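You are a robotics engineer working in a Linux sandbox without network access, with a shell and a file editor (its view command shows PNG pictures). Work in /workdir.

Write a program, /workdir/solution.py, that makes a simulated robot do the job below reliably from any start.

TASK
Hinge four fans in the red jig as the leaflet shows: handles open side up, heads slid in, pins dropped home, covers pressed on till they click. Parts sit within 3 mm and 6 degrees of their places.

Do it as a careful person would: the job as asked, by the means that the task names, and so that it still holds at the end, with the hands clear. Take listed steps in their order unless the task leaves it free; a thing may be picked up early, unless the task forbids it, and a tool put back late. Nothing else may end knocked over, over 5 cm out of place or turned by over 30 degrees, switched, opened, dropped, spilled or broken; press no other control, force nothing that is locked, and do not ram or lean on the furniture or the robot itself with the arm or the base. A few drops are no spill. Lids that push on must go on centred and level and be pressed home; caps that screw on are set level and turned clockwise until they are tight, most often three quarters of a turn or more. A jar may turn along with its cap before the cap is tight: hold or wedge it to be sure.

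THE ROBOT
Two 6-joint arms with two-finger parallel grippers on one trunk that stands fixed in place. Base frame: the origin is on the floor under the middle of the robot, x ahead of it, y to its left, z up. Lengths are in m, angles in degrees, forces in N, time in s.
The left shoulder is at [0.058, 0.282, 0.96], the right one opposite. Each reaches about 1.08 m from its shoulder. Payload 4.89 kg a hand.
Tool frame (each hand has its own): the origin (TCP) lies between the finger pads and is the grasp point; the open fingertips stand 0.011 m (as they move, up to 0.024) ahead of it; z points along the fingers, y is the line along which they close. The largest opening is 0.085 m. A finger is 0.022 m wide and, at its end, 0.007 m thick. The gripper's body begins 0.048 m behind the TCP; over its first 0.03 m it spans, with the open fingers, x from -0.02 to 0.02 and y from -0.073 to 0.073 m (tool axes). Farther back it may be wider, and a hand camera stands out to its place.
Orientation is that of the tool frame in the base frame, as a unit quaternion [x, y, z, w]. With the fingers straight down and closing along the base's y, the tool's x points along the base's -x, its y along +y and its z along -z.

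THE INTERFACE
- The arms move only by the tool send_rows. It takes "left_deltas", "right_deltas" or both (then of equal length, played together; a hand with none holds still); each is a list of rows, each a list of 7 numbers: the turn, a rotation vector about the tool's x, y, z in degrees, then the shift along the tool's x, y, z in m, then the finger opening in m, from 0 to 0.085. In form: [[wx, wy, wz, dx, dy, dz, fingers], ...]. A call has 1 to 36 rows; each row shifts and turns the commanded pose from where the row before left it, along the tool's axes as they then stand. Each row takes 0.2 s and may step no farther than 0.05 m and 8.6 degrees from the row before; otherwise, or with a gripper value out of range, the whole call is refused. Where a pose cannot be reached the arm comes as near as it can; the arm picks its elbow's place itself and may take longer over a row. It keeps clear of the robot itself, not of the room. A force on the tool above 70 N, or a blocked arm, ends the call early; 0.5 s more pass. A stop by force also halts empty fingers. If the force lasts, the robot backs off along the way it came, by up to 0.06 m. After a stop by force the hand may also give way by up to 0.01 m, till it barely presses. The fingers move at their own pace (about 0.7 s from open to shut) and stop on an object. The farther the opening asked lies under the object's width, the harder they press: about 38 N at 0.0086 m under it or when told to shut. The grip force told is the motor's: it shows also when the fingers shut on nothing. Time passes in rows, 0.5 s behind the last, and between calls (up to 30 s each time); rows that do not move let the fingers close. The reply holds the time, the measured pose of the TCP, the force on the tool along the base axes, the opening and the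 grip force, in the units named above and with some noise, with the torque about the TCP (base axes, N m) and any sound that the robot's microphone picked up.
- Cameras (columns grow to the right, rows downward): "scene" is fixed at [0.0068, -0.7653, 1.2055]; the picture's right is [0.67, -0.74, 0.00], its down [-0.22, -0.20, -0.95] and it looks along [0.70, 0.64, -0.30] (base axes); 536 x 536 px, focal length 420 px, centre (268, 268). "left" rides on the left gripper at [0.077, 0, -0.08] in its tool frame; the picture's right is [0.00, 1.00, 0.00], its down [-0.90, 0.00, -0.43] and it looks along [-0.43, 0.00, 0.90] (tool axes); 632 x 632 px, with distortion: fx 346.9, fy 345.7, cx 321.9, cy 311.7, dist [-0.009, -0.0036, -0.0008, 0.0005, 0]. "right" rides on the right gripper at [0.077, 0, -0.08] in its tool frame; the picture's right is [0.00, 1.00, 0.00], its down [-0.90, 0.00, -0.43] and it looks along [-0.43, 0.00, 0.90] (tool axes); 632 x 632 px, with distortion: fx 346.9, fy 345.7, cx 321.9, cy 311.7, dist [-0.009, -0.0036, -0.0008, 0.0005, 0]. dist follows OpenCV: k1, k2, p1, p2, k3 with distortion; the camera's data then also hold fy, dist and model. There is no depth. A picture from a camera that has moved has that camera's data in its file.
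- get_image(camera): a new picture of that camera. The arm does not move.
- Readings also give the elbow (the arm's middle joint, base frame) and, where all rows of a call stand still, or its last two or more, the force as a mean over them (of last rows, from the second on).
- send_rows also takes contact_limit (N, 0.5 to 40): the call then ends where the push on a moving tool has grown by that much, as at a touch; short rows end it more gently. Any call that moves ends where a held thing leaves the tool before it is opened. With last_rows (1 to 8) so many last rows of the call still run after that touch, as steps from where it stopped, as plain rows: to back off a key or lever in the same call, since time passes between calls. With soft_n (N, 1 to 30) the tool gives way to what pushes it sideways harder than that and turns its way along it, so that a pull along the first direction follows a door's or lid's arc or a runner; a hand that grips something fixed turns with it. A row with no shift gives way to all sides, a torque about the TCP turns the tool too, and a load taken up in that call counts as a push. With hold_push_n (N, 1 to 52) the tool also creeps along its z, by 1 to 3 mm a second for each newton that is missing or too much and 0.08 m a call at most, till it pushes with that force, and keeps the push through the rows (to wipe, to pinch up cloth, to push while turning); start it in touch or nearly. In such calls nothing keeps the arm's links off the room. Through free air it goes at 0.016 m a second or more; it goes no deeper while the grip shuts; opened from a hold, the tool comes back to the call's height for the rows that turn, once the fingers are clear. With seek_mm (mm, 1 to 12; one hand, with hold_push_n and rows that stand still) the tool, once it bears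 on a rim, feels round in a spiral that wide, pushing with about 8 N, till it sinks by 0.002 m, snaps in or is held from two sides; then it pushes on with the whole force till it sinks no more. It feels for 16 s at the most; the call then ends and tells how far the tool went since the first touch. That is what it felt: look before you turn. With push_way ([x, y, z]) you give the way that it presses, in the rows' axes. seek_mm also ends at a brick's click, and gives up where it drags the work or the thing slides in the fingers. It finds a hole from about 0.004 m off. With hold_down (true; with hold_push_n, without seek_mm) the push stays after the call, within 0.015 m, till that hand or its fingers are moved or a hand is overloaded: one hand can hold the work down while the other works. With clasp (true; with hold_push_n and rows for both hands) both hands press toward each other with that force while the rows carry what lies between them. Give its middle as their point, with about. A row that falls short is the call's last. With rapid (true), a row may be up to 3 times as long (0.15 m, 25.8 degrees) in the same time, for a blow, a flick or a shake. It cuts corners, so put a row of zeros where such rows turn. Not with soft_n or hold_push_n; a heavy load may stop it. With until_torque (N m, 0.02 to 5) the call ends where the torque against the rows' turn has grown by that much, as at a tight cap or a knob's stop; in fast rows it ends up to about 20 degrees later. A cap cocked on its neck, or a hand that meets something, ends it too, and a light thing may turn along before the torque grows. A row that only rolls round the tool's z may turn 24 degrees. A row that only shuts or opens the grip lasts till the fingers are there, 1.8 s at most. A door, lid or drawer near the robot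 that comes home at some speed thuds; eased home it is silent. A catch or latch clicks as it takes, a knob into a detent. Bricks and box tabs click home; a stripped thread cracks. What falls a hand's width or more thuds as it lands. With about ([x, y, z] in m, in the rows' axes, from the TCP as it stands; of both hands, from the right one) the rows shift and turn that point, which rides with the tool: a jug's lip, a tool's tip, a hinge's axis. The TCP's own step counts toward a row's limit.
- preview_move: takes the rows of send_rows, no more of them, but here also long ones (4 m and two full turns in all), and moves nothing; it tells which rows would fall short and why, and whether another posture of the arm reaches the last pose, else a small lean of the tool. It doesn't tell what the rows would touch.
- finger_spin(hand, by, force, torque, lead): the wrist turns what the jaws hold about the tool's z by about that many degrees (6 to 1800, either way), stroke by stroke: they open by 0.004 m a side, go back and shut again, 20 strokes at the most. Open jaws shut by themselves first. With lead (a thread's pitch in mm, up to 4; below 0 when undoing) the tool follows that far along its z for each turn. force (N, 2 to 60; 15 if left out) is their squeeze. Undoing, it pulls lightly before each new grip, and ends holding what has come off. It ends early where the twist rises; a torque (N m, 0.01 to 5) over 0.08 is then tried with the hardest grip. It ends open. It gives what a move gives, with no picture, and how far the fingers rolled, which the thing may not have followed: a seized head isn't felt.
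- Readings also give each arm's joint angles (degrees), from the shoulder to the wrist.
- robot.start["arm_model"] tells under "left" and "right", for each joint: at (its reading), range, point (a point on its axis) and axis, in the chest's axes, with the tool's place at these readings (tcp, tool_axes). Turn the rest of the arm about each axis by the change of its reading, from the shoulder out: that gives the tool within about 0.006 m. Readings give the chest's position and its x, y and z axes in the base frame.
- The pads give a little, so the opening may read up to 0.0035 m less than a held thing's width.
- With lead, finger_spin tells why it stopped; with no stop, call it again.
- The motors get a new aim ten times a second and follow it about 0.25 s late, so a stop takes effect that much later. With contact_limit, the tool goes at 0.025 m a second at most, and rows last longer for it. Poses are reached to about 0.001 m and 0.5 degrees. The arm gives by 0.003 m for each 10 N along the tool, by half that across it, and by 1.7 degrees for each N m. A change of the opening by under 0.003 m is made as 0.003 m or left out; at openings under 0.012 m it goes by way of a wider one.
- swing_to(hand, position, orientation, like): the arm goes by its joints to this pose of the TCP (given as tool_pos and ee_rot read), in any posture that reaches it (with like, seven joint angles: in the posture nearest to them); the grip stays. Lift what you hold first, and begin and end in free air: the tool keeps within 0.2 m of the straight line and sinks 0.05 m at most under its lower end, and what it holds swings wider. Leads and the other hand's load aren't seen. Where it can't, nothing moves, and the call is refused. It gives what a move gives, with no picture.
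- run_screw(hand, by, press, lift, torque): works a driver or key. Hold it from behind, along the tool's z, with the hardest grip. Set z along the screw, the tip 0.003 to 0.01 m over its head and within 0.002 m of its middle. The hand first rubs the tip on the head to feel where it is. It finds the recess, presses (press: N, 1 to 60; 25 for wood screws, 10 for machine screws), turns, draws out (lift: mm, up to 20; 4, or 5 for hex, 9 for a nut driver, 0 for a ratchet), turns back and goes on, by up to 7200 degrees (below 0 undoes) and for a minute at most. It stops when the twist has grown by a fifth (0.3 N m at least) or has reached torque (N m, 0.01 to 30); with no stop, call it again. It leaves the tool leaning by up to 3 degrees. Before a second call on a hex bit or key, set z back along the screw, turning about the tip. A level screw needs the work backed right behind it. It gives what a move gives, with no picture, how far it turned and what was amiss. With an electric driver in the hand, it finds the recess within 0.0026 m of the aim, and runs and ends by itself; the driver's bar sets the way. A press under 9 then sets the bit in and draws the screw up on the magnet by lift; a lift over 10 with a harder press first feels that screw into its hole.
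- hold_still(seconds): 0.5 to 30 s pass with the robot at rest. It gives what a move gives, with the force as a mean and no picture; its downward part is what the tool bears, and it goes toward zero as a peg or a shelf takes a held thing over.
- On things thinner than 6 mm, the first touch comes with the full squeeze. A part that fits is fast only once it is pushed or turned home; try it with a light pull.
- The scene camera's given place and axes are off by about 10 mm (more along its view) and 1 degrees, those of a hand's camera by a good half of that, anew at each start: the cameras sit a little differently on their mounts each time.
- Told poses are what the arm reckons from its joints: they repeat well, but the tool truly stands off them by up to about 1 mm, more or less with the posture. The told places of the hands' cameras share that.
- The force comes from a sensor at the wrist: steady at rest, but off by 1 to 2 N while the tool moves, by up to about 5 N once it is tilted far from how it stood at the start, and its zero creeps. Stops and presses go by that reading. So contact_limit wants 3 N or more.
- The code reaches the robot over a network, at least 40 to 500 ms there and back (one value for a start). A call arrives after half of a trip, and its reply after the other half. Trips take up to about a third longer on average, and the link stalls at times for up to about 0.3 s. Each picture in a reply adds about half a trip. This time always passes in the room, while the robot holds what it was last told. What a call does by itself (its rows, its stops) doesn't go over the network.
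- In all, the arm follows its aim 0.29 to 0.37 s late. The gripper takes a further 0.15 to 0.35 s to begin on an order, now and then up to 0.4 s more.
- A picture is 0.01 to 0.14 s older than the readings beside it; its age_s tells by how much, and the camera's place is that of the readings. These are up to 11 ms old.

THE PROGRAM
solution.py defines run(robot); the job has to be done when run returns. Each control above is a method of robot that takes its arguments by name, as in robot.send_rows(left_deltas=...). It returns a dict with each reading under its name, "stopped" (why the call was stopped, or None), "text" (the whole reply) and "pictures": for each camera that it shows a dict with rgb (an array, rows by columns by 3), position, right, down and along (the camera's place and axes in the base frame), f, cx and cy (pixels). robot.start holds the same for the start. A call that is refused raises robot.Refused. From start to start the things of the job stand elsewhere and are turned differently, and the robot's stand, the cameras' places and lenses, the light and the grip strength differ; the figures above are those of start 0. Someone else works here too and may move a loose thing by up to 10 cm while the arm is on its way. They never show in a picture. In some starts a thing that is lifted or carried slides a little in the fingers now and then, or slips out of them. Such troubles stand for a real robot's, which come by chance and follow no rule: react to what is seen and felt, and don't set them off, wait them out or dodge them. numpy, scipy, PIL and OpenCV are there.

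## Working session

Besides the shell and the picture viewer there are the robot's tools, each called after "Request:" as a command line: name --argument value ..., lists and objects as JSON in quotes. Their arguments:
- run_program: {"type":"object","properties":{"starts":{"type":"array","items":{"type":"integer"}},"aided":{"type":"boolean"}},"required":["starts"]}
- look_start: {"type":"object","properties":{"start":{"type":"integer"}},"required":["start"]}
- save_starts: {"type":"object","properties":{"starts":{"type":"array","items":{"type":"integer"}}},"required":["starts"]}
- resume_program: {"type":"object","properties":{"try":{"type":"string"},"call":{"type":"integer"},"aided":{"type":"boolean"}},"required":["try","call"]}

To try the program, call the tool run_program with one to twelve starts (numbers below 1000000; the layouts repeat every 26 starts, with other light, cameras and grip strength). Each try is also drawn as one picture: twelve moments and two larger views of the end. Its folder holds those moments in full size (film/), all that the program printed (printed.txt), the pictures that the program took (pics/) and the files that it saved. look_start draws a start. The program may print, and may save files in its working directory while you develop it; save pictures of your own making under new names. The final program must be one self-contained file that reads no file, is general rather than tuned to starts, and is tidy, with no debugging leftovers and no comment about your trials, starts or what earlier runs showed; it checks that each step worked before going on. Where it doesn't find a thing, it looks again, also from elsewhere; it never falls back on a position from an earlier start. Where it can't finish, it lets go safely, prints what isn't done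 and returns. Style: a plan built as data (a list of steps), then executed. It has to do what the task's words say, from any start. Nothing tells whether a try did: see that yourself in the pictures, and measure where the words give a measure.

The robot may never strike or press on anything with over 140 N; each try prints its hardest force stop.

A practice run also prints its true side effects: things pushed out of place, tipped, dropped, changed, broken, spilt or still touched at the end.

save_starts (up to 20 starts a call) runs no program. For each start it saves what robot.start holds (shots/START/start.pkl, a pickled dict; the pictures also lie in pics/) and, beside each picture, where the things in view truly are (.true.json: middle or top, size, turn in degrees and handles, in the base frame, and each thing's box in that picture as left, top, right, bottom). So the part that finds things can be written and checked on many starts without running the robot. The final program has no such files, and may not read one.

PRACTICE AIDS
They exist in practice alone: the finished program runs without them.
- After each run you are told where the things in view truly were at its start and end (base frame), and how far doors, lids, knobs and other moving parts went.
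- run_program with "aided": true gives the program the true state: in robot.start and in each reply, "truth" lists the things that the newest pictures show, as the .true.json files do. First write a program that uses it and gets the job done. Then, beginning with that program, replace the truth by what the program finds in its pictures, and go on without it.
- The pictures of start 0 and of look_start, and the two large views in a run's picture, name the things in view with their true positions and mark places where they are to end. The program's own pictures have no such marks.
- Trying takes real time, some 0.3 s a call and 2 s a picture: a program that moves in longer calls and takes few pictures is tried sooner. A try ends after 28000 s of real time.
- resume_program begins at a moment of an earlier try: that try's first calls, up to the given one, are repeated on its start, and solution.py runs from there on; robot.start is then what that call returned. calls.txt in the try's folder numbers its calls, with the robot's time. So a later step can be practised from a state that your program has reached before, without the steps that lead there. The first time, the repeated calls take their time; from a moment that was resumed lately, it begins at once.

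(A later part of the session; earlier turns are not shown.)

View /workdir/dev/o.png

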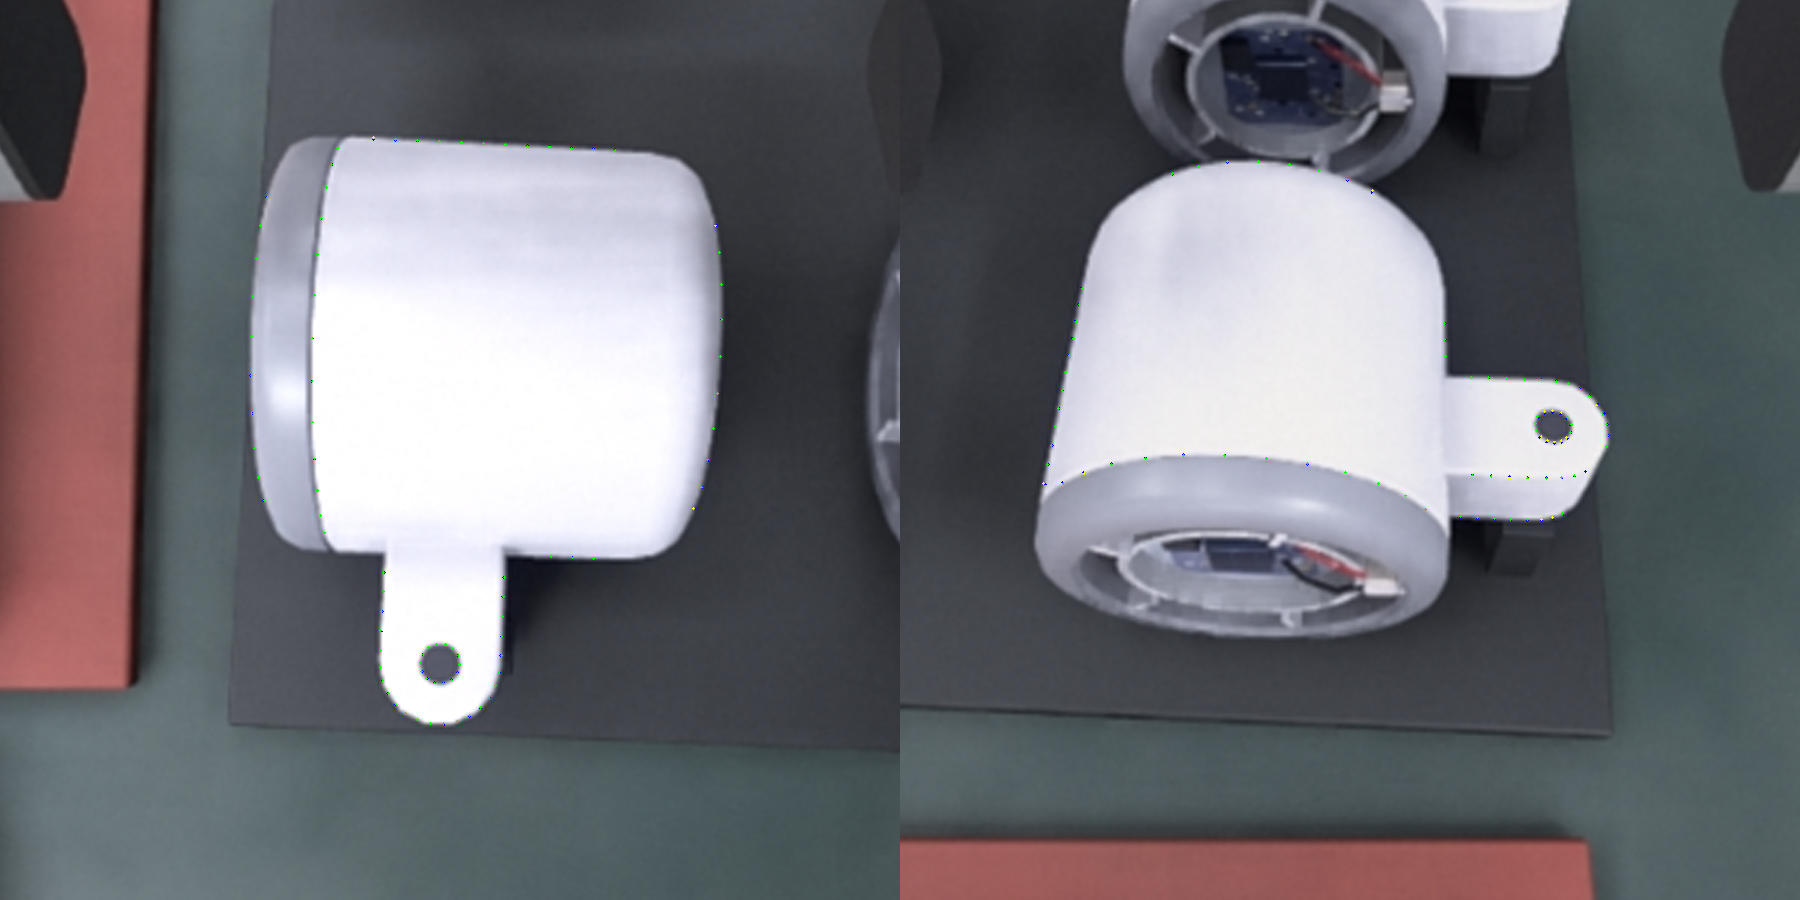

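```bash
cd /workdir; ls; ls dev runs shots | head -80; cat dev/base.py; cat dev/ba.py; cat dev/ortho.py
```

```text
dev
pics
runs
shots
solution.py
start0
dev:
ba.py
ba2.py
base.py
cams.py
crop.py
edge.py
fitjig.py
fitparts.py
kin.py
m_left0.png
m_left1.png
m_right0.png
m_right1.png
m_scene0.png
m_scene1.png
mos.py
mosaic.py
o.png
o2.png
ortho.py
t.py
tab.py

runs:
002_start1
004_start0
005_start0
006_start0
007_start0

shots:
0
1
10
11
12
13
14
15
16
17
18
19
2
20
21
22
23
24
25
3
4
5
6
7
8
9
import numpy as np, cv2, pickle, time
from scipy.spatial.transform import Rotation as Ro
np.set_printoptions(precision=4,suppress=True,linewidth=200)
DOWN=np.diag([-1.,1.,-1.])
def rz(a): return Ro.from_euler('z',a,degrees=True).as_matrix()
def ry(a): return Ro.from_euler('y',a,degrees=True).as_matrix()
def rx(a): return Ro.from_euler('x',a,degrees=True).as_matrix()
CAM_T=np.array([0.077,0,-0.0795]); 
class Bot:
    def __init__(s,robot):
        s.r=robot; s.last=robot.start; s.grip={h:float(min(0.085,robot.start[h+'_grip_width'])) for h in('left','right')}; s.log=[]
    def pose(s,h):
        return np.array(s.last[h+'_tool_pos']),Ro.from_quat(s.last[h+'_ee_rot']).as_matrix()
    def rows(s,h,p1,R1,g,step=0.04,astep=8.0):
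        p0,R0=s.pose(h); p1=np.array(p1,float)
        w=Ro.from_matrix(R0.T@R1).as_rotvec()
        n=max(1,int(np.ceil(max(np.linalg.norm(p1-p0)/step,np.degrees(np.linalg.norm(w))/astep))))
        out=[]
        for i in range(n):
            Ri=R0@Ro.from_rotvec(w*i/n).as_matrix()
            out.append([*np.degrees(w/n),*(Ri.T@(p1-p0)/n),g])
        return [[float(x) for x in r] for r in out]
    def go(s,h,p,R,g=None,step=0.04,rest=0,verbose=True,**kw):
        if g is not None: s.grip[h]=g
        rows=s.rows(h,p,R,s.grip[h],step)+[[0,0,0,0,0,0,s.grip[h]]]*rest
        for i in range(0,len(rows),36):
            s.last=s.r.send_rows(**{h+'_deltas':rows[i:i+36]},**kw)
            if s.last['stopped']: break
        q,Rq=s.pose(h)
        if verbose: print('go',h,np.array(p),'err mm',(q-p)*1000,'deg',np.degrees(Ro.from_matrix(Rq@R.T).as_rotvec()),'F',s.last[h+'_ft_force'],'w',s.last[h+'_grip_width'],s.last['stopped'],'t',s.last['t'],list(s.last['pictures']))
        return s.last
    def snap(s,h,name):
        r=s.r.get_image(camera=h)
        d=dict(r['pictures'][h]); d['tool']=s.pose(h) if h!='scene' else None; d['name']=name; d['truth']=r.get('truth'); d['keys']=list(r)
        if h+'_tool_pos' in r: d['tool2']=(r[h+'_tool_pos'],r[h+'_ee_rot'])
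        s.log.append(d); cv2.imwrite(f'v_{name}.png',d['rgb'][:,:,::-1])
        return d
    def save(s): pickle.dump(s.log,open('log.pkl','wb'))
    def cam_to(s,h,c,R,**kw):
        return s.go(h,np.array(c)-R@CAM_T,R,**kw)
import numpy as np, cv2, pickle, sys
from scipy.spatial.transform import Rotation as Ro
from scipy.optimize import least_squares
from scipy.sparse import lil_matrix
np.set_printoptions(precision=4,suppress=True,linewidth=200)
def campose(d):
    R=np.column_stack([d['right'],d['down'],d['along']]); u,_,vt=np.linalg.svd(R); return np.array(d['position']),u@vt
def K(d): return np.array([[d['f'],0,d['cx']],[0,d['fy'],d['cy']],[0,0,1]])
def norm(d,uv): return cv2.undistortPoints(np.array(uv,float).reshape(-1,1,2),K(d),np.array(d['dist'])).reshape(-1,2)
def tracks(L,maxd=0.6):
    sift=cv2.SIFT_create(3000,contrastThreshold=0.015,enable_precise_upscale=True); F=[]
    st=np.stack([cv2.cvtColor(d['rgb'],cv2.COLOR_RGB2GRAY) for d in L]).astype(float)
    mask=(st.std(0)>12).astype(np.uint8); mask=cv2.erode(mask,np.ones((7,7),np.uint8))
    for d in L:
        k,de=sift.detectAndCompute(cv2.cvtColor(d['rgb'],cv2.COLOR_RGB2GRAY),mask)
        F.append((norm(d,[x.pt for x in k]),de))
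    bf=cv2.BFMatcher(); M=[]
    for i in range(len(L)):
        for j in range(i+1,len(L)):
            m=[a for a,b in bf.knnMatch(F[i][1],F[j][1],k=2) if a.distance<0.7*b.distance]
            if len(m)<12: continue
            a=F[i][0][[x.queryIdx for x in m]]; b=F[j][0][[x.trainIdx for x in m]]
            M.append((i,j,a,b))
    return M
def epi(P,M):
    out=[]
    for i,j,a,b in M:
        ra=np.c_[a,np.ones(len(a))]@P[i][1].T; rb=np.c_[b,np.ones(len(b))]@P[j][1].T
        t=P[j][0]-P[i][0]
        na=np.cross(t,ra); nb=np.cross(t,rb)
        e=(na*rb).sum(1); la=(nb@P[i][1])[:,:2]; lb=(na@P[j][1])[:,:2]
        out.append(347*e/np.sqrt((la**2).sum(1)+(lb**2).sum(1)))
    return np.concatenate(out)
def poses(L,x,free=False):
    P=[]
    for n,d in enumerate(L):
        p,R=campose(d); p=p+R@x[:3]*1e-3; R=R@Ro.from_rotvec(np.radians(x[3:6])).as_matrix()
        if free:
            y=x[6+6*n:12+6*n]; p=p+y[:3]*1e-3; R=Ro.from_rotvec(np.radians(y[3:])).as_matrix()@R
        P.append((p,R))
    return P
if __name__=='__main__':
    L=pickle.load(open(sys.argv[1],'rb')); a,b=int(sys.argv[2]),int(sys.argv[3]); L=L[a:b]
    for d in L:
        p,R=campose(d); tp,tR=d['tool']; print(d['name'],tR.T@(p-tp),np.degrees(Ro.from_matrix(tR.T@R).as_rotvec()))
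    M=tracks(L); print(len(M),sum(len(m[2]) for m in M))
    x=np.zeros(6)
    for sc in(5,2,0.7,0.4):
        r=least_squares(lambda x:epi(poses(L,x),M),x,loss='cauchy',f_scale=sc); x=r.x; print(x,np.median(abs(r.fun)))
    x=np.r_[x,np.zeros(6*len(L))]
    def f(x):
        e=epi(poses(L,x,True),M)/0.3
        return np.r_[np.sign(e)*np.sqrt(np.log1p(e**2)),(x[6:].reshape(-1,6)/[.3,.3,.3,.05,.05,.05]).ravel()]
    r=least_squares(f,x,max_nfev=30); x=r.x; print(x[:6],np.median(abs(epi(poses(L,x,True),M)))); print(x[6:].reshape(-1,6))
import sys; sys.path.insert(0,'/workdir/dev')
from ba import *
def proj(d,P,X):
    c=(np.asarray(X)-P[0])@P[1]; x=c[...,0]/c[...,2]; y=c[...,1]/c[...,2]; k1,k2,p1,p2,k3=d['dist']; r2=x*x+y*y
    g=1+k1*r2+k2*r2*r2
    return np.stack([d['f']*(x*g+2*p1*x*y+p2*(r2+2*x*x))+d['cx'],d['fy']*(y*g+p1*(r2+2*y*y)+2*p2*x*y)+d['cy']],-1)
def plane(d,P,o,u,v,nu,nv,res):
    U,V=np.meshgrid(np.arange(nu)*res,np.arange(nv)*res)
    X=np.array(o)+U[...,None]*u+V[...,None]*v
    uv=proj(d,P,X).astype(np.float32)
    return cv2.remap(d['rgb'],uv[...,0],uv[...,1],cv2.INTER_CUBIC)[:,:,::-1].copy()
def ortho(d,P,x0,x1,y0,y1,z,res=0.0003,grid=0.01):
    im=plane(d,P,[x1,y1,z],np.array([0,-1,0]),np.array([-1,0,0]),int((y1-y0)/res),int((x1-x0)/res),res)
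    for x in np.arange(np.ceil(x0/grid),x1/grid)*grid:
        r=int(round((x1-x)/res)); cv2.line(im,(0,r),(12,r),(0,255,255),1); cv2.putText(im,'%d'%round(x*1000),(14,r+4),0,0.4,(0,255,255),1)
    for y in np.arange(np.ceil(y0/grid),y1/grid)*grid:
        c=int(round((y1-y)/res)); cv2.line(im,(c,0),(c,12),(0,255,255),1); cv2.putText(im,'%d'%round(y*1000),(c-14,24),0,0.33,(0,255,255),1)
    return im
def tri(obs):
    A=np.zeros((3,3)); b=np.zeros(3)
    for d,P,uv in obs:
        r=P[1]@np.r_[norm(d,[uv])[0],1]; r/=np.linalg.norm(r); M=np.eye(3)-np.outer(r,r); A+=M; b+=M@P[0]
    X=np.linalg.solve(A,b); return X,[np.round(np.linalg.norm(proj(d,P,X)-uv),1) for d,P,uv in obs]
```

```bash
cd /workdir; cat dev/edge.py; cat dev/fitjig.py; cat dev/fitparts.py; cat dev/kin.py; cat dev/mos.py dev/crop.py dev/tab.py
```

```text
import sys; sys.path.insert(0,'/workdir/dev')
from ortho import *
def rz(a): return Ro.from_euler('z',a,degrees=True).as_matrix()
def search(img,uv,n,reach,sign=None):
    s=np.arange(-reach-1,reach+1.01,0.5); t=np.c_[-n[:,1],n[:,0]]; prof=0
    for k in(-1.5,-.5,.5,1.5):
        q=(uv[:,None]+s[None,:,None]*n[:,None]+k*t[:,None]).astype(np.float32)
        prof=prof+cv2.remap(img,q[...,0],q[...,1],cv2.INTER_CUBIC)/4
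    g=(prof[:,2:]-prof[:,:-2]); s=s[1:-1]
    g=np.abs(g) if sign is None else np.where(sign[:,None]==0,np.abs(g),g*sign[:,None])
    pk=(g[:,1:-1]>=g[:,:-2])&(g[:,1:-1]>g[:,2:])
    sc=np.where(pk,g[:,1:-1]*np.exp(-.5*(s[1:-1]/reach)**2),0); i=sc.argmax(1)+1; r=np.arange(len(uv))
    a,b,c=g[r,i-1],g[r,i],g[r,i+1]
    off=s[i]+0.5*0.5*(a-c)/np.minimum(a-2*b+c,-1e-6)
    return off,np.where(sc.max(1)>0,b,0)
def hidden(c,P,boxes,eps=2e-4):
    d=c-P; d=np.where(abs(d)<1e-9,1e-9,d); out=np.zeros(len(P),bool)
    for lo,hi in boxes:
        a=(lo+eps-P)/d; b=(hi-eps-P)/d
        t0=np.minimum(a,b).max(1); t1=np.maximum(a,b).min(1)
        out|=(t1>np.maximum(t0,0))&(t0<1)
    return out
FING=[(np.array([-.014,.039,-.03]),np.array([.014,.06,.014])),(np.array([-.022,.02,-.09]),np.array([.022,.08,-.022])),(np.array([-.04,-.04,-.2]),np.array([.02,.04,-.045]))]
FING+= [(np.array([l[0],-h[1],l[2]]),np.array([h[0],-l[1],h[2]])) for l,h in FING[:2]]
def fit_geometry(L,P0,model,g0,pose0,channel,free=True,reaches=(4,3,2,1.5,1.5),minc=6,draw=None,dof=(1,1,1,0,0,1),sig=(.2,.04),xfree=True):
    # model(g,cam)->points,tangents,bright-dir,visible,(ids); unknowns: geometry, object pose, mount, per-view
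    keys=list(g0); ng=len(keys); x=np.r_[[g0[k] for k in keys],np.zeros(6),P0,np.zeros(6*len(L))]
    imgs=[channel(d['rgb'].astype(np.float32)) for d in L]
    def obj(x): 
        y=x[ng:ng+6]; return pose0[0]+y[:3]*1e-3,Ro.from_rotvec(np.radians(y[3:])).as_matrix()@pose0[1]
    def pts(x,n,PP):
        t,R=obj(x); c=R.T@(PP[n][0]-t); p,T,B,vis,ids=model(dict(zip(keys,x[:ng])),c)
        return p@R.T+t,T@R.T,B@R.T,vis,ids
    for reach in reaches:
        PP=poses(L,x[ng+6:],True); obs=[]
        for n,d in enumerate(L):
            X,T,B,vis,ids=pts(x,n,PP); tp,tR=d['tool']
            if d.get('fing',True): vis=vis&~hidden(tR.T@(PP[n][0]-tp),(X-tp)@tR,FING)
            vis&=((X-PP[n][0])@PP[n][1][:,2]>0.03)
            uv=proj(d,PP[n],X); vis&=((uv>8)&(uv<623)).all(1); k=np.where(vis)[0]
            if not len(k): obs.append(None); continue
            uv=uv[k]; t=proj(d,PP[n],X[k]+T[k]*1e-4)-uv; t/=np.linalg.norm(t,axis=1,keepdims=True); nn=np.c_[-t[:,1],t[:,0]]
            sg=np.sign(((proj(d,PP[n],X[k]+B[k]*1e-4)-uv)*nn).sum(1))
            off,st=search(imgs[n],uv,nn,reach,sg); ok=st>minc
            obs.append((k[ok],uv[ok]+off[ok,None]*nn[ok],nn[ok],ids[k[ok]]))
        def res(x,only=None):
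            PP=poses(L,x[ng+6:],True); out=[]
            for n,o in enumerate(obs):
                if o is None: out.append(np.zeros(0)); continue
                if only is not None and n!=only: out.append(r0[n]); continue
                out.append(((proj(L[n],PP[n],pts(x,n,PP)[0][o[0]])-o[1])*o[2]).sum(1))
            return out
        prior=np.r_[np.full(ng,1/3.),[1/20 if k else 1e3 for k in dof],np.full(6,.05 if xfree else 1e3),np.tile(np.repeat([1/sig[0],1/sig[1]],3),len(L))*(1 if free else 1e3)]
        xp=np.r_[[g0[k] for k in keys],np.zeros(6),P0,np.zeros(6*len(L))]
        r0=res(x); r=np.concatenate(r0); J=np.zeros((len(r),len(x)))
        for i in range(len(x)):
            y=x.copy(); y[i]+=1e-3; J[:,i]=(np.concatenate(res(y,None if i<ng+12 else (i-ng-12)//6))-r)/1e-3
        dx=np.zeros(len(x))
        for it in range(8):
            e=r+J@dx; w=1/(1+(e/(0.2*reach))**2)/1.0
            dx=-np.linalg.solve(J.T@(J*w[:,None])+np.diag(prior**2),J.T@(w*r)+prior**2*(x-xp))
        x=x+dx; e=r+J@dx
    print('n',len(e),'median',np.median(abs(e)).round(3)); print({k:round(float(v),2) for k,v in zip(keys,x)}); t,R=obj(x)
    print('pose',t,Ro.from_matrix(R).as_euler('xyz',degrees=True),'mount',x[ng+6:ng+12],'per view rms',x[ng+12:].reshape(-1,6).std(0))
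    ids=np.concatenate([o[3] for o in obs if o is not None]); print({int(i):(int((ids==i).sum()),round(float(np.median(abs(e[ids==i]))),2)) for i in np.unique(ids)})
    if draw:
        PP=poses(L,x[ng+6:],True); ims=[]; rr=res(x)
        for n,(cx,cy,w,s) in draw:
            im=cv2.resize(L[n]['rgb'][:,:,::-1],None,fx=s,fy=s,interpolation=cv2.INTER_CUBIC); X,T,B,vis,ids=pts(x,n,PP)
            for q in proj(L[n],PP[n],X[vis]): cv2.circle(im,tuple(np.round(np.clip(((q+.5)*s-.5),-1e4,1e4)*16).astype(int)),14,(255,0,0),-1,shift=4)
            for q,ee in zip(obs[n][1],rr[n]): cv2.circle(im,tuple(np.round(((q+.5)*s-.5)*16).astype(int)),14,(0,255,0) if abs(ee)<.5 else (0,255,255),-1,shift=4)
            if cx is None: cx,cy=np.clip(proj(L[n],PP[n],X.mean(0)),w/2,632-w/2)
            ims.append(im[int(cy-w/2)*s:int(cy-w/2)*s+w*s,int(cx-w/2)*s:int(cx-w/2)*s+w*s][::-1,::-1])
        cv2.imwrite('/workdir/dev/o.png',np.hstack(ims))
    return x,dict(zip(keys,x)),obj(x),poses(L,x[ng+6:],True)
import sys; sys.path.insert(0,'/workdir/dev')
from edge import *
G=dict(xa=-65.6,xb=143.3,yw=184.3,zp=6.2,zq=13.5,x0=-64.2,x1=-57,x2=57,x3=61,wi=10.9,wo=20,zt=28.1,zc=26.6,zf=22.1,ra=63,rb=142,l0=23.5,l1=29.5,r0=-32.5,r1=-38.5,zr=16,zrc=14.5)
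def model(g,c):
    g={k:v*1e-3 for k,v in g.items()}; P=[];T=[];B=[];V=[];I=[]; boxes=[]
    def seg(a,b,n,i,face=None,br=(0,0,0),back=False):
        a=np.array(a);b=np.array(b); p=a+(b-a)*((np.arange(n)+.5)/n)[:,None]; v=np.ones(n,bool)
        if face is not None:
            d=c-p; cs=d@np.array(face)/np.linalg.norm(d,axis=1); v=(cs<-.03) if back else (cs>.2)
        P.append(p);T.append(np.tile((b-a)/np.linalg.norm(b-a),(n,1)));B.append(np.tile(br,(n,1)));V.append(v);I.append(np.full(n,i))
    class O: pass
    o=O(); o.__dict__=g
    for s in(1,-1):
        seg((o.xa,s*o.yw,o.zp),(o.xb,s*o.yw,o.zp),20,0,(0,s,0),(0,-s,0),True)
    seg((o.xa,-o.yw,o.zp),(o.xa,o.yw,o.zp),30,1,(-1,0,0),(1,0,0),True); seg((o.xb,-o.yw,o.zp),(o.xb,o.yw,o.zp),30,2,(1,0,0),(-1,0,0),True)
    for y in(.135,.045,-.045,-.135):
        for s in(1,-1):
            seg((o.x1,y+s*o.wo,o.zt),(o.x2,y+s*o.wo,o.zt),12,3,(0,s,0),(0,0,1))
            seg((o.x1,y+s*o.wo,o.zt),(o.x2,y+s*o.wo,o.zt),12,4,(0,s,0),(0,-s,0),True)
            seg((o.x1,y+s*o.wo,o.zp),(o.x2,y+s*o.wo,o.zp),12,5,(0,s,0),(0,s,0))
            seg((o.x1,y+s*o.wi,o.zc),(o.x2,y+s*o.wi,o.zc),12,6,(0,-s,0),(0,0,1))
            seg((o.x1,y+s*o.wi,o.zq),(o.x2,y+s*o.wi,o.zq),12,7,(0,-s,0),(0,-s,0))
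            seg((o.x2,y+s*.013,o.zt),(o.x2,y+s*.02,o.zt),2,8,None,(-1,0,0))
            boxes.append((np.array([o.x0,y+min(s*o.wi,s*o.wo),0]),np.array([o.x2,y+max(s*o.wi,s*o.wo),o.zt-.0005])))
        seg((o.x0,y-.02,o.zt),(o.x0,y+.02,o.zt),8,9,None,(1,0,0))
        seg((o.x0,y-.02,o.zp),(o.x0,y+.02,o.zp),8,10,(-1,0,0),(-1,0,0))
        seg((o.x1,y-.01,o.zc),(o.x1,y+.01,o.zc),5,11,(1,0,0),(0,0,1))
        seg((o.x1,y-.01,o.zq),(o.x1,y+.01,o.zq),5,12,(1,0,0),(1,0,0))
        seg((o.x2,y-.01,o.zq),(o.x2,y+.01,o.zq),5,13,(-1,0,0),(-1,0,0))
        seg((o.x3,y-.02,o.zf),(o.x3,y+.02,o.zf),8,14,None,(-1,0,0))
        seg((o.x3,y-.02,o.zp),(o.x3,y+.02,o.zp),8,15,(1,0,0),(1,0,0))
        boxes.append((np.array([o.x0,y-o.wo,0]),np.array([o.x1,y+o.wo,o.zt-.0005]))); boxes.append((np.array([o.x2,y-o.wo,0]),np.array([o.x3,y+o.wo,o.zf-.0005])))
        for s,a,b in((1,o.l0,o.l1),(-1,o.r0,o.r1)):
            seg((o.ra,y+b,o.zr),(o.rb,y+b,o.zr),9,16,(0,s,0),(0,0,1)); seg((o.ra,y+b,o.zp),(o.rb,y+b,o.zp),9,17,(0,s,0),(0,s,0))
            seg((o.ra,y+a,o.zrc),(o.rb,y+a,o.zrc),9,18,(0,-s,0),(0,0,1)); seg((o.ra,y+a,o.zp),(o.rb,y+a,o.zp),9,19,(0,-s,0),(0,-s,0))
            seg((o.ra,y+a+s*.002,o.zr),(o.ra,y+b,o.zr),2,20,(-1,0,0),(0,0,1)); seg((o.rb,y+a+s*.002,o.zr),(o.rb,y+b,o.zr),2,21,None,(-1,0,0))
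            boxes.append((np.array([o.ra,y+min(a,b),0]),np.array([o.rb,y+max(a,b),o.zr-.0005])))
    P=np.vstack(P); V=np.concatenate(V)
    if FULL[0]: V&=~hidden(c,P+(c-P)*.005,boxes)
    return P,np.vstack(T),np.vstack(B).astype(float),V,np.concatenate(I)
FULL=[True]
if __name__=='__main__':
    L=pickle.load(open('runs/005_start0/log.pkl','rb'))[:19]
    x,g,ob,PP=fit_geometry(L,np.array([-0.0612,-3.4551,5.1009,0.1338,0.0352,0.1687]),model,G,(np.array([.80944,-.1705,.76]),np.eye(3)),lambda im:im[...,0].copy(),reaches=(3,2,1.5,1.5),draw=[(5,(316,316,470,2)),(13,(316,316,470,2))],dof=(0,1,0,1,1,1))
import sys; sys.path.insert(0,'/workdir/dev')
from edge import *
import fitjig
class Mod:
    def __init__(s,g,c): s.__dict__={k:v*1e-3 for k,v in g.items()}; s.c=c; s.o=[]
    def add(s,p,t,b,v,i): n=len(p); s.o.append((p,np.broadcast_to(t,(n,3)),np.broadcast_to(b,(n,3)),np.broadcast_to(v,n),np.full(n,i)))
    def cos(s,p,f): d=s.c-p; return (d*f).sum(1)/np.linalg.norm(d,axis=1)
    def line(s,a,b,n): a=np.array(a,float);b=np.array(b,float); return a+(b-a)*((np.arange(n)+.5)/n)[:,None],(b-a)/np.linalg.norm(b-a)
    def arc(s,cx,cy,z,r,a0,a1,n):
        a=np.radians(a0+(a1-a0)*(np.arange(n)+.5)/n); o=np.c_[np.cos(a),np.sin(a),0*a]; return np.array([cx,cy,z])+r*o,np.c_[-o[:,1],o[:,0],0*a],o
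    def stadium(s,L,r,z,n=20):
        parts=[s.arc(L-r,0,z,r,-90,90,14),s.arc(r-L,0,z,r,90,270,14)]
        for k in(1,-1): p,t=s.line((r-L,k*r,z),(L-r,k*r,z),n); parts.append((p,np.tile(t,(n,1)),np.tile([0,k,0.],(n,1))))
        return [np.vstack(x) for x in zip(*parts)]
    def out(s): return [np.concatenate(x) for x in zip(*s.o)]
def handle(g,c):
    m=Mod(g,c)
    p,t,o=m.stadium(m.L,m.r,m.H); m.add(p,t,-o,m.cos(p,o)<-.02,0); m.add(p,t,[0,0,1.],m.cos(p,o)>.15,1)
    p,t,o=m.stadium(m.L,m.r,m.zb); m.add(p,t,[0,0,1.],m.cos(p,o)>.15,2)
    p,t,o=m.arc(m.hx,0,m.H,m.hr,0,360,20); m.add(p,t,o,True,3)
    for k in(1,-1):
        p,t=m.line((m.c0,k*m.cw,m.H),(m.c1,k*m.cw,m.H),14); m.add(p,t,[0,k,0.],True,4)
    p,t=m.line((m.c0,-m.cw*.7,m.H),(m.c0,m.cw*.7,m.H),4); m.add(p,t,[-1.,0,0],True,5)
    p,t=m.line((m.c1,-m.cw*.7,m.H),(m.c1,m.cw*.7,m.H),4); m.add(p,t,[1.,0,0],True,6)
    p,t,o=m.arc(m.L-m.r,0,m.f1,m.r,-90,90,14); m.add(p,t,[0,0,0.],m.cos(p,o)>.2,7)
    p,t,o=m.arc(m.L-m.r,0,m.f0,m.r,-90,90,14); m.add(p,t,[0,0,0.],m.cos(p,o)>.2,8)
    p,t,o=m.arc(m.hx,0,m.f0,m.pr,0,360,12); m.add(p,t,o,(c[2]-m.f0)/np.hypot(c[0]-m.hx,c[1])<1.2 and c[0]>0.03,9)
    for k in(1,-1):
        p,t=m.line((m.fx,k*m.r,m.f0+.002),(m.fx,k*m.r,m.f1-.002),5); m.add(p,t,[0,0,0.],m.cos(p,np.array([0,k,0]))>.3,10)
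    return m.out()
def cover(g,c):
    m=Mod(g,c)
    p,t,o=m.stadium(m.L,m.r,m.H); m.add(p,t,-o,m.cos(p,o)<-.02,0)
    p,t,o=m.stadium(m.L,m.r,m.zb); m.add(p,t,[0,0,1.],m.cos(p,o)>.1,2)
    return m.out()
def head(g,c):
    m=Mod(g,c)   # origin on the drum's axis at the middle of its length; lug to -x
    d=np.hypot(c[0],c[2]); a0=np.arctan2(c[2],c[0])
    for k in(1,-1):
        a=a0+k*np.arccos(m.R/d); o=np.array([np.cos(a),0,np.sin(a)]); p,t=m.line(m.R*o+[0,-.017,0],m.R*o+[0,.018,0],12)
        m.add(p,t,-o,(o[0]>0)|(abs(p[:,1]-m.ly)>.014),0)
    a=np.radians(np.arange(0,360,10)); o=np.c_[np.cos(a),0*a,np.sin(a)]; t=np.c_[-o[:,2],0*a,o[:,0]]
    p=m.R*o+[0,m.ys,0]; m.add(p,t,[0,-1.,0],m.cos(p,o)>.3,1)
    p=m.Re*o+[0,m.y1,0]; m.add(p,t,[0,-1.,0],(m.cos(p,o)>.5)&(c[1]<m.y1-.004),2)
    p=m.Rf*o+[0,m.y0,0]; m.add(p,t,[0,1.,0],(m.cos(p,o)>.5)&(c[1]>m.y0+.004),3)
    p,t,o=m.arc(m.hx,m.ly,m.lt,m.hr,0,360,14); m.add(p,t,o,True,4)
    for z,i in((m.lt,5),(m.lb,6)):
        p,t,o=m.arc(m.lx,m.ly,z,m.lr,90,270,14); m.add(p,t,-o if i==5 else [0,0,1.],(m.cos(p,o)<0)|(m.cos(p,o)>.15) if i==5 else m.cos(p,o)>.15,i)
        for k in(1,-1):
            p,t=m.line((m.lx,m.ly+k*m.lr,z),(-.03,m.ly+k*m.lr,z),5); o=np.array([0,k,0.]); m.add(p,t,-o if i==5 else [0,0,1.],(m.cos(p,o)<0)|(m.cos(p,o)>.15) if i==5 else m.cos(p,o)>.15,i)
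    return m.out()
gray=lambda im:im.mean(2)
if __name__=='__main__':
    L7=pickle.load(open('runs/007_start0/log.pkl','rb')); N={d['name']:d for d in L7}
    XR=np.array([-0.1306,-3.535,5.012,0.0862,0.0655,0.1491])
    w=sys.argv[1]
    if w=='jig':
        x,g,ob,PP=fit_geometry(L7[:6],np.array([0,0,0,0,0,0.]),fitjig.model,fitjig.G,(np.array([.8094,-.1705,.76]),np.eye(3)),lambda im:im[...,0].copy(),reaches=(10,8,6,5,4,3,2,1.5,1.5),draw=[(0,(316,316,470,2)),(2,(316,316,470,2))],dof=(1,1,1,1,1,1))
    XL=np.array(eval(sys.argv[2])) if len(sys.argv)>2 else None
    if w=='handle':
        G=dict(L=56.5,r=10.5,H=39,zb=0,hx=46,hr=4,c0=-50,c1=17,cw=4.3,f0=11,f1=28,pr=2.2,fx=35)
        fit_geometry([N['h%d'%i] for i in range(6)],XL,handle,G,(np.array([.918,.305,.76]),rz(175)),gray,reaches=(6,5,4,3,2,1.5,1.5),draw=[(1,(None,0,300,3)),(3,(None,0,300,3))],dof=(1,1,0,0,0,1),xfree=False)
    if w=='cover':
        G=dict(L=56.5,r=10.5,H=17,zb=14)
        fit_geometry([N['c%d'%i] for i in range(5)],XL,cover,G,(np.array([.736,.178,.76]),rz(2)),gray,reaches=(5,4,3,2,1.5,1.5),draw=[(1,(None,0,300,3)),(3,(None,0,300,3))],dof=(1,1,0,0,0,1),xfree=False)
    if w=='head':
        L=pickle.load(open('runs/005_start0/log.pkl','rb'))[19:25]+pickle.load(open('runs/004_start0/log.pkl','rb'))[10:13]
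        G=dict(R=27.7,ys=21,y1=27,y0=-27,Re=24,Rf=22,hx=-42,ly=4.5,lt=8,lb=-8,hr=2.3,lx=-42,lr=8)
        fit_geometry(L,XR,head,G,(np.array([.7925,-.4125,.792]),rz(-2)),gray,reaches=(6,5,4,3,2,1.5,1.5),draw=[(1,(None,0,300,3)),(4,(None,0,300,3))],dof=(1,1,1,0,1,1),xfree=False)
import numpy as np, pickle
from scipy.spatial.transform import Rotation as Ro
np.set_printoptions(precision=4,suppress=True,linewidth=200)
def fk(m,q,chest=np.array([0,0,0.96])):
    R=np.eye(3); t=np.zeros(3); pts=[]; ax=[]
    for a,p,q0,qi in zip(m['axis'],m['point'],m['at'],q):
        a=np.array(a,float); p=np.array(p,float)
        pts.append(R@p+t+chest); ax.append(R@a)
        if np.linalg.norm(a)<0.5: continue
        S=Ro.from_rotvec(a/np.linalg.norm(a)*np.radians(qi-q0)).as_matrix()
        t=R@(p-S@p)+t; R=R@S
    return R@np.array(m['tcp'])+t+chest, R@np.array(m['tool_axes']).T, np.array(pts), np.array(ax)
if __name__=='__main__':
    for s in (0,7,15):
        d=pickle.load(open(f'shots/{s}/start.pkl','rb'))
        for h in('left','right'):
            p,R,pts,ax=fk(d['arm_model'][h],np.zeros(7)); print(s,h,p,R.ravel()); 
            if s==0: print(np.c_[pts,ax])
import sys,cv2,numpy as np
# mos.py out ncols scale files...
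out=sys.argv[1]; n=int(sys.argv[2]); sc=float(sys.argv[3]); ims=[]
for f in sys.argv[4:]:
    rot=f.startswith('R:'); f=f[2:] if rot else f
    im=cv2.imread(f)
    if rot: im=im[::-1,::-1].copy()
    im=cv2.resize(im,(int(632*sc),int(632*sc)),interpolation=cv2.INTER_CUBIC if sc>1 else cv2.INTER_AREA)
    cv2.putText(im,f.split('/')[-1],(5,15),0,0.5,(0,255,255),1); ims.append(im)
while len(ims)%n: ims.append(np.zeros_like(ims[0]))
cv2.imwrite(out,np.vstack([np.hstack(ims[i:i+n]) for i in range(0,len(ims),n)]))
import sys,cv2,numpy as np
# crop.py ncols size  file:cx:cy:w[:gain] ...   (coordinates in the picture turned by 180 degrees)
n=int(sys.argv[1]); S=int(sys.argv[2]); ims=[]
for a in sys.argv[3:]:
    f,cx,cy,w,*g=a.split(':'); cx,cy,w=int(cx),int(cy),int(w)
    im=cv2.imread(f)[::-1,::-1]; im=cv2.copyMakeBorder(im,300,300,300,300,0)[300+cy-w//2:300+cy+w//2,300+cx-w//2:300+cx+w//2]
    im=cv2.resize(im,(S,S),interpolation=cv2.INTER_CUBIC)
    if g: im=np.clip(im*float(g[0]),0,255).astype(np.uint8)
    cv2.putText(im,f.split('/')[-1],(5,15),0,0.5,(0,255,255),1); ims.append(im)
while len(ims)%n: ims.append(np.zeros_like(ims[0]))
cv2.imwrite('/workdir/dev/o.png',np.vstack([np.hstack(ims[i:i+n]) for i in range(0,len(ims),n)]))
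import json,glob,pickle
for s in range(26):
    th={}
    for f in glob.glob(f'shots/{s}/pics/*.true.json'):
        for t in json.load(open(f))['things']:
            th[(t['name'],tuple(t['centre']))]=t
    d=pickle.load(open(f'shots/{s}/start.pkl','rb'))
    print('==',s,d['left_tool_pos'],d['right_tool_pos'],d['arm_model']['left']['point'][0], d['pictures']['left']['rgb'].shape, d['pictures']['left']['f'])
    for n in ['open fan handle','loose fan head','hinge pin','grey handle cover']:
        print('  ',n[-6:],[(*t['centre'],t['yaw']) for k,t in sorted(th.items()) if k[0]==n], {tuple(t['size']) for k,t in th.items() if k[0]==n})
    o={k[0] for k in th}-{'open fan handle','loose fan head','hinge pin','grey handle cover'}
    if o: print(o)
```

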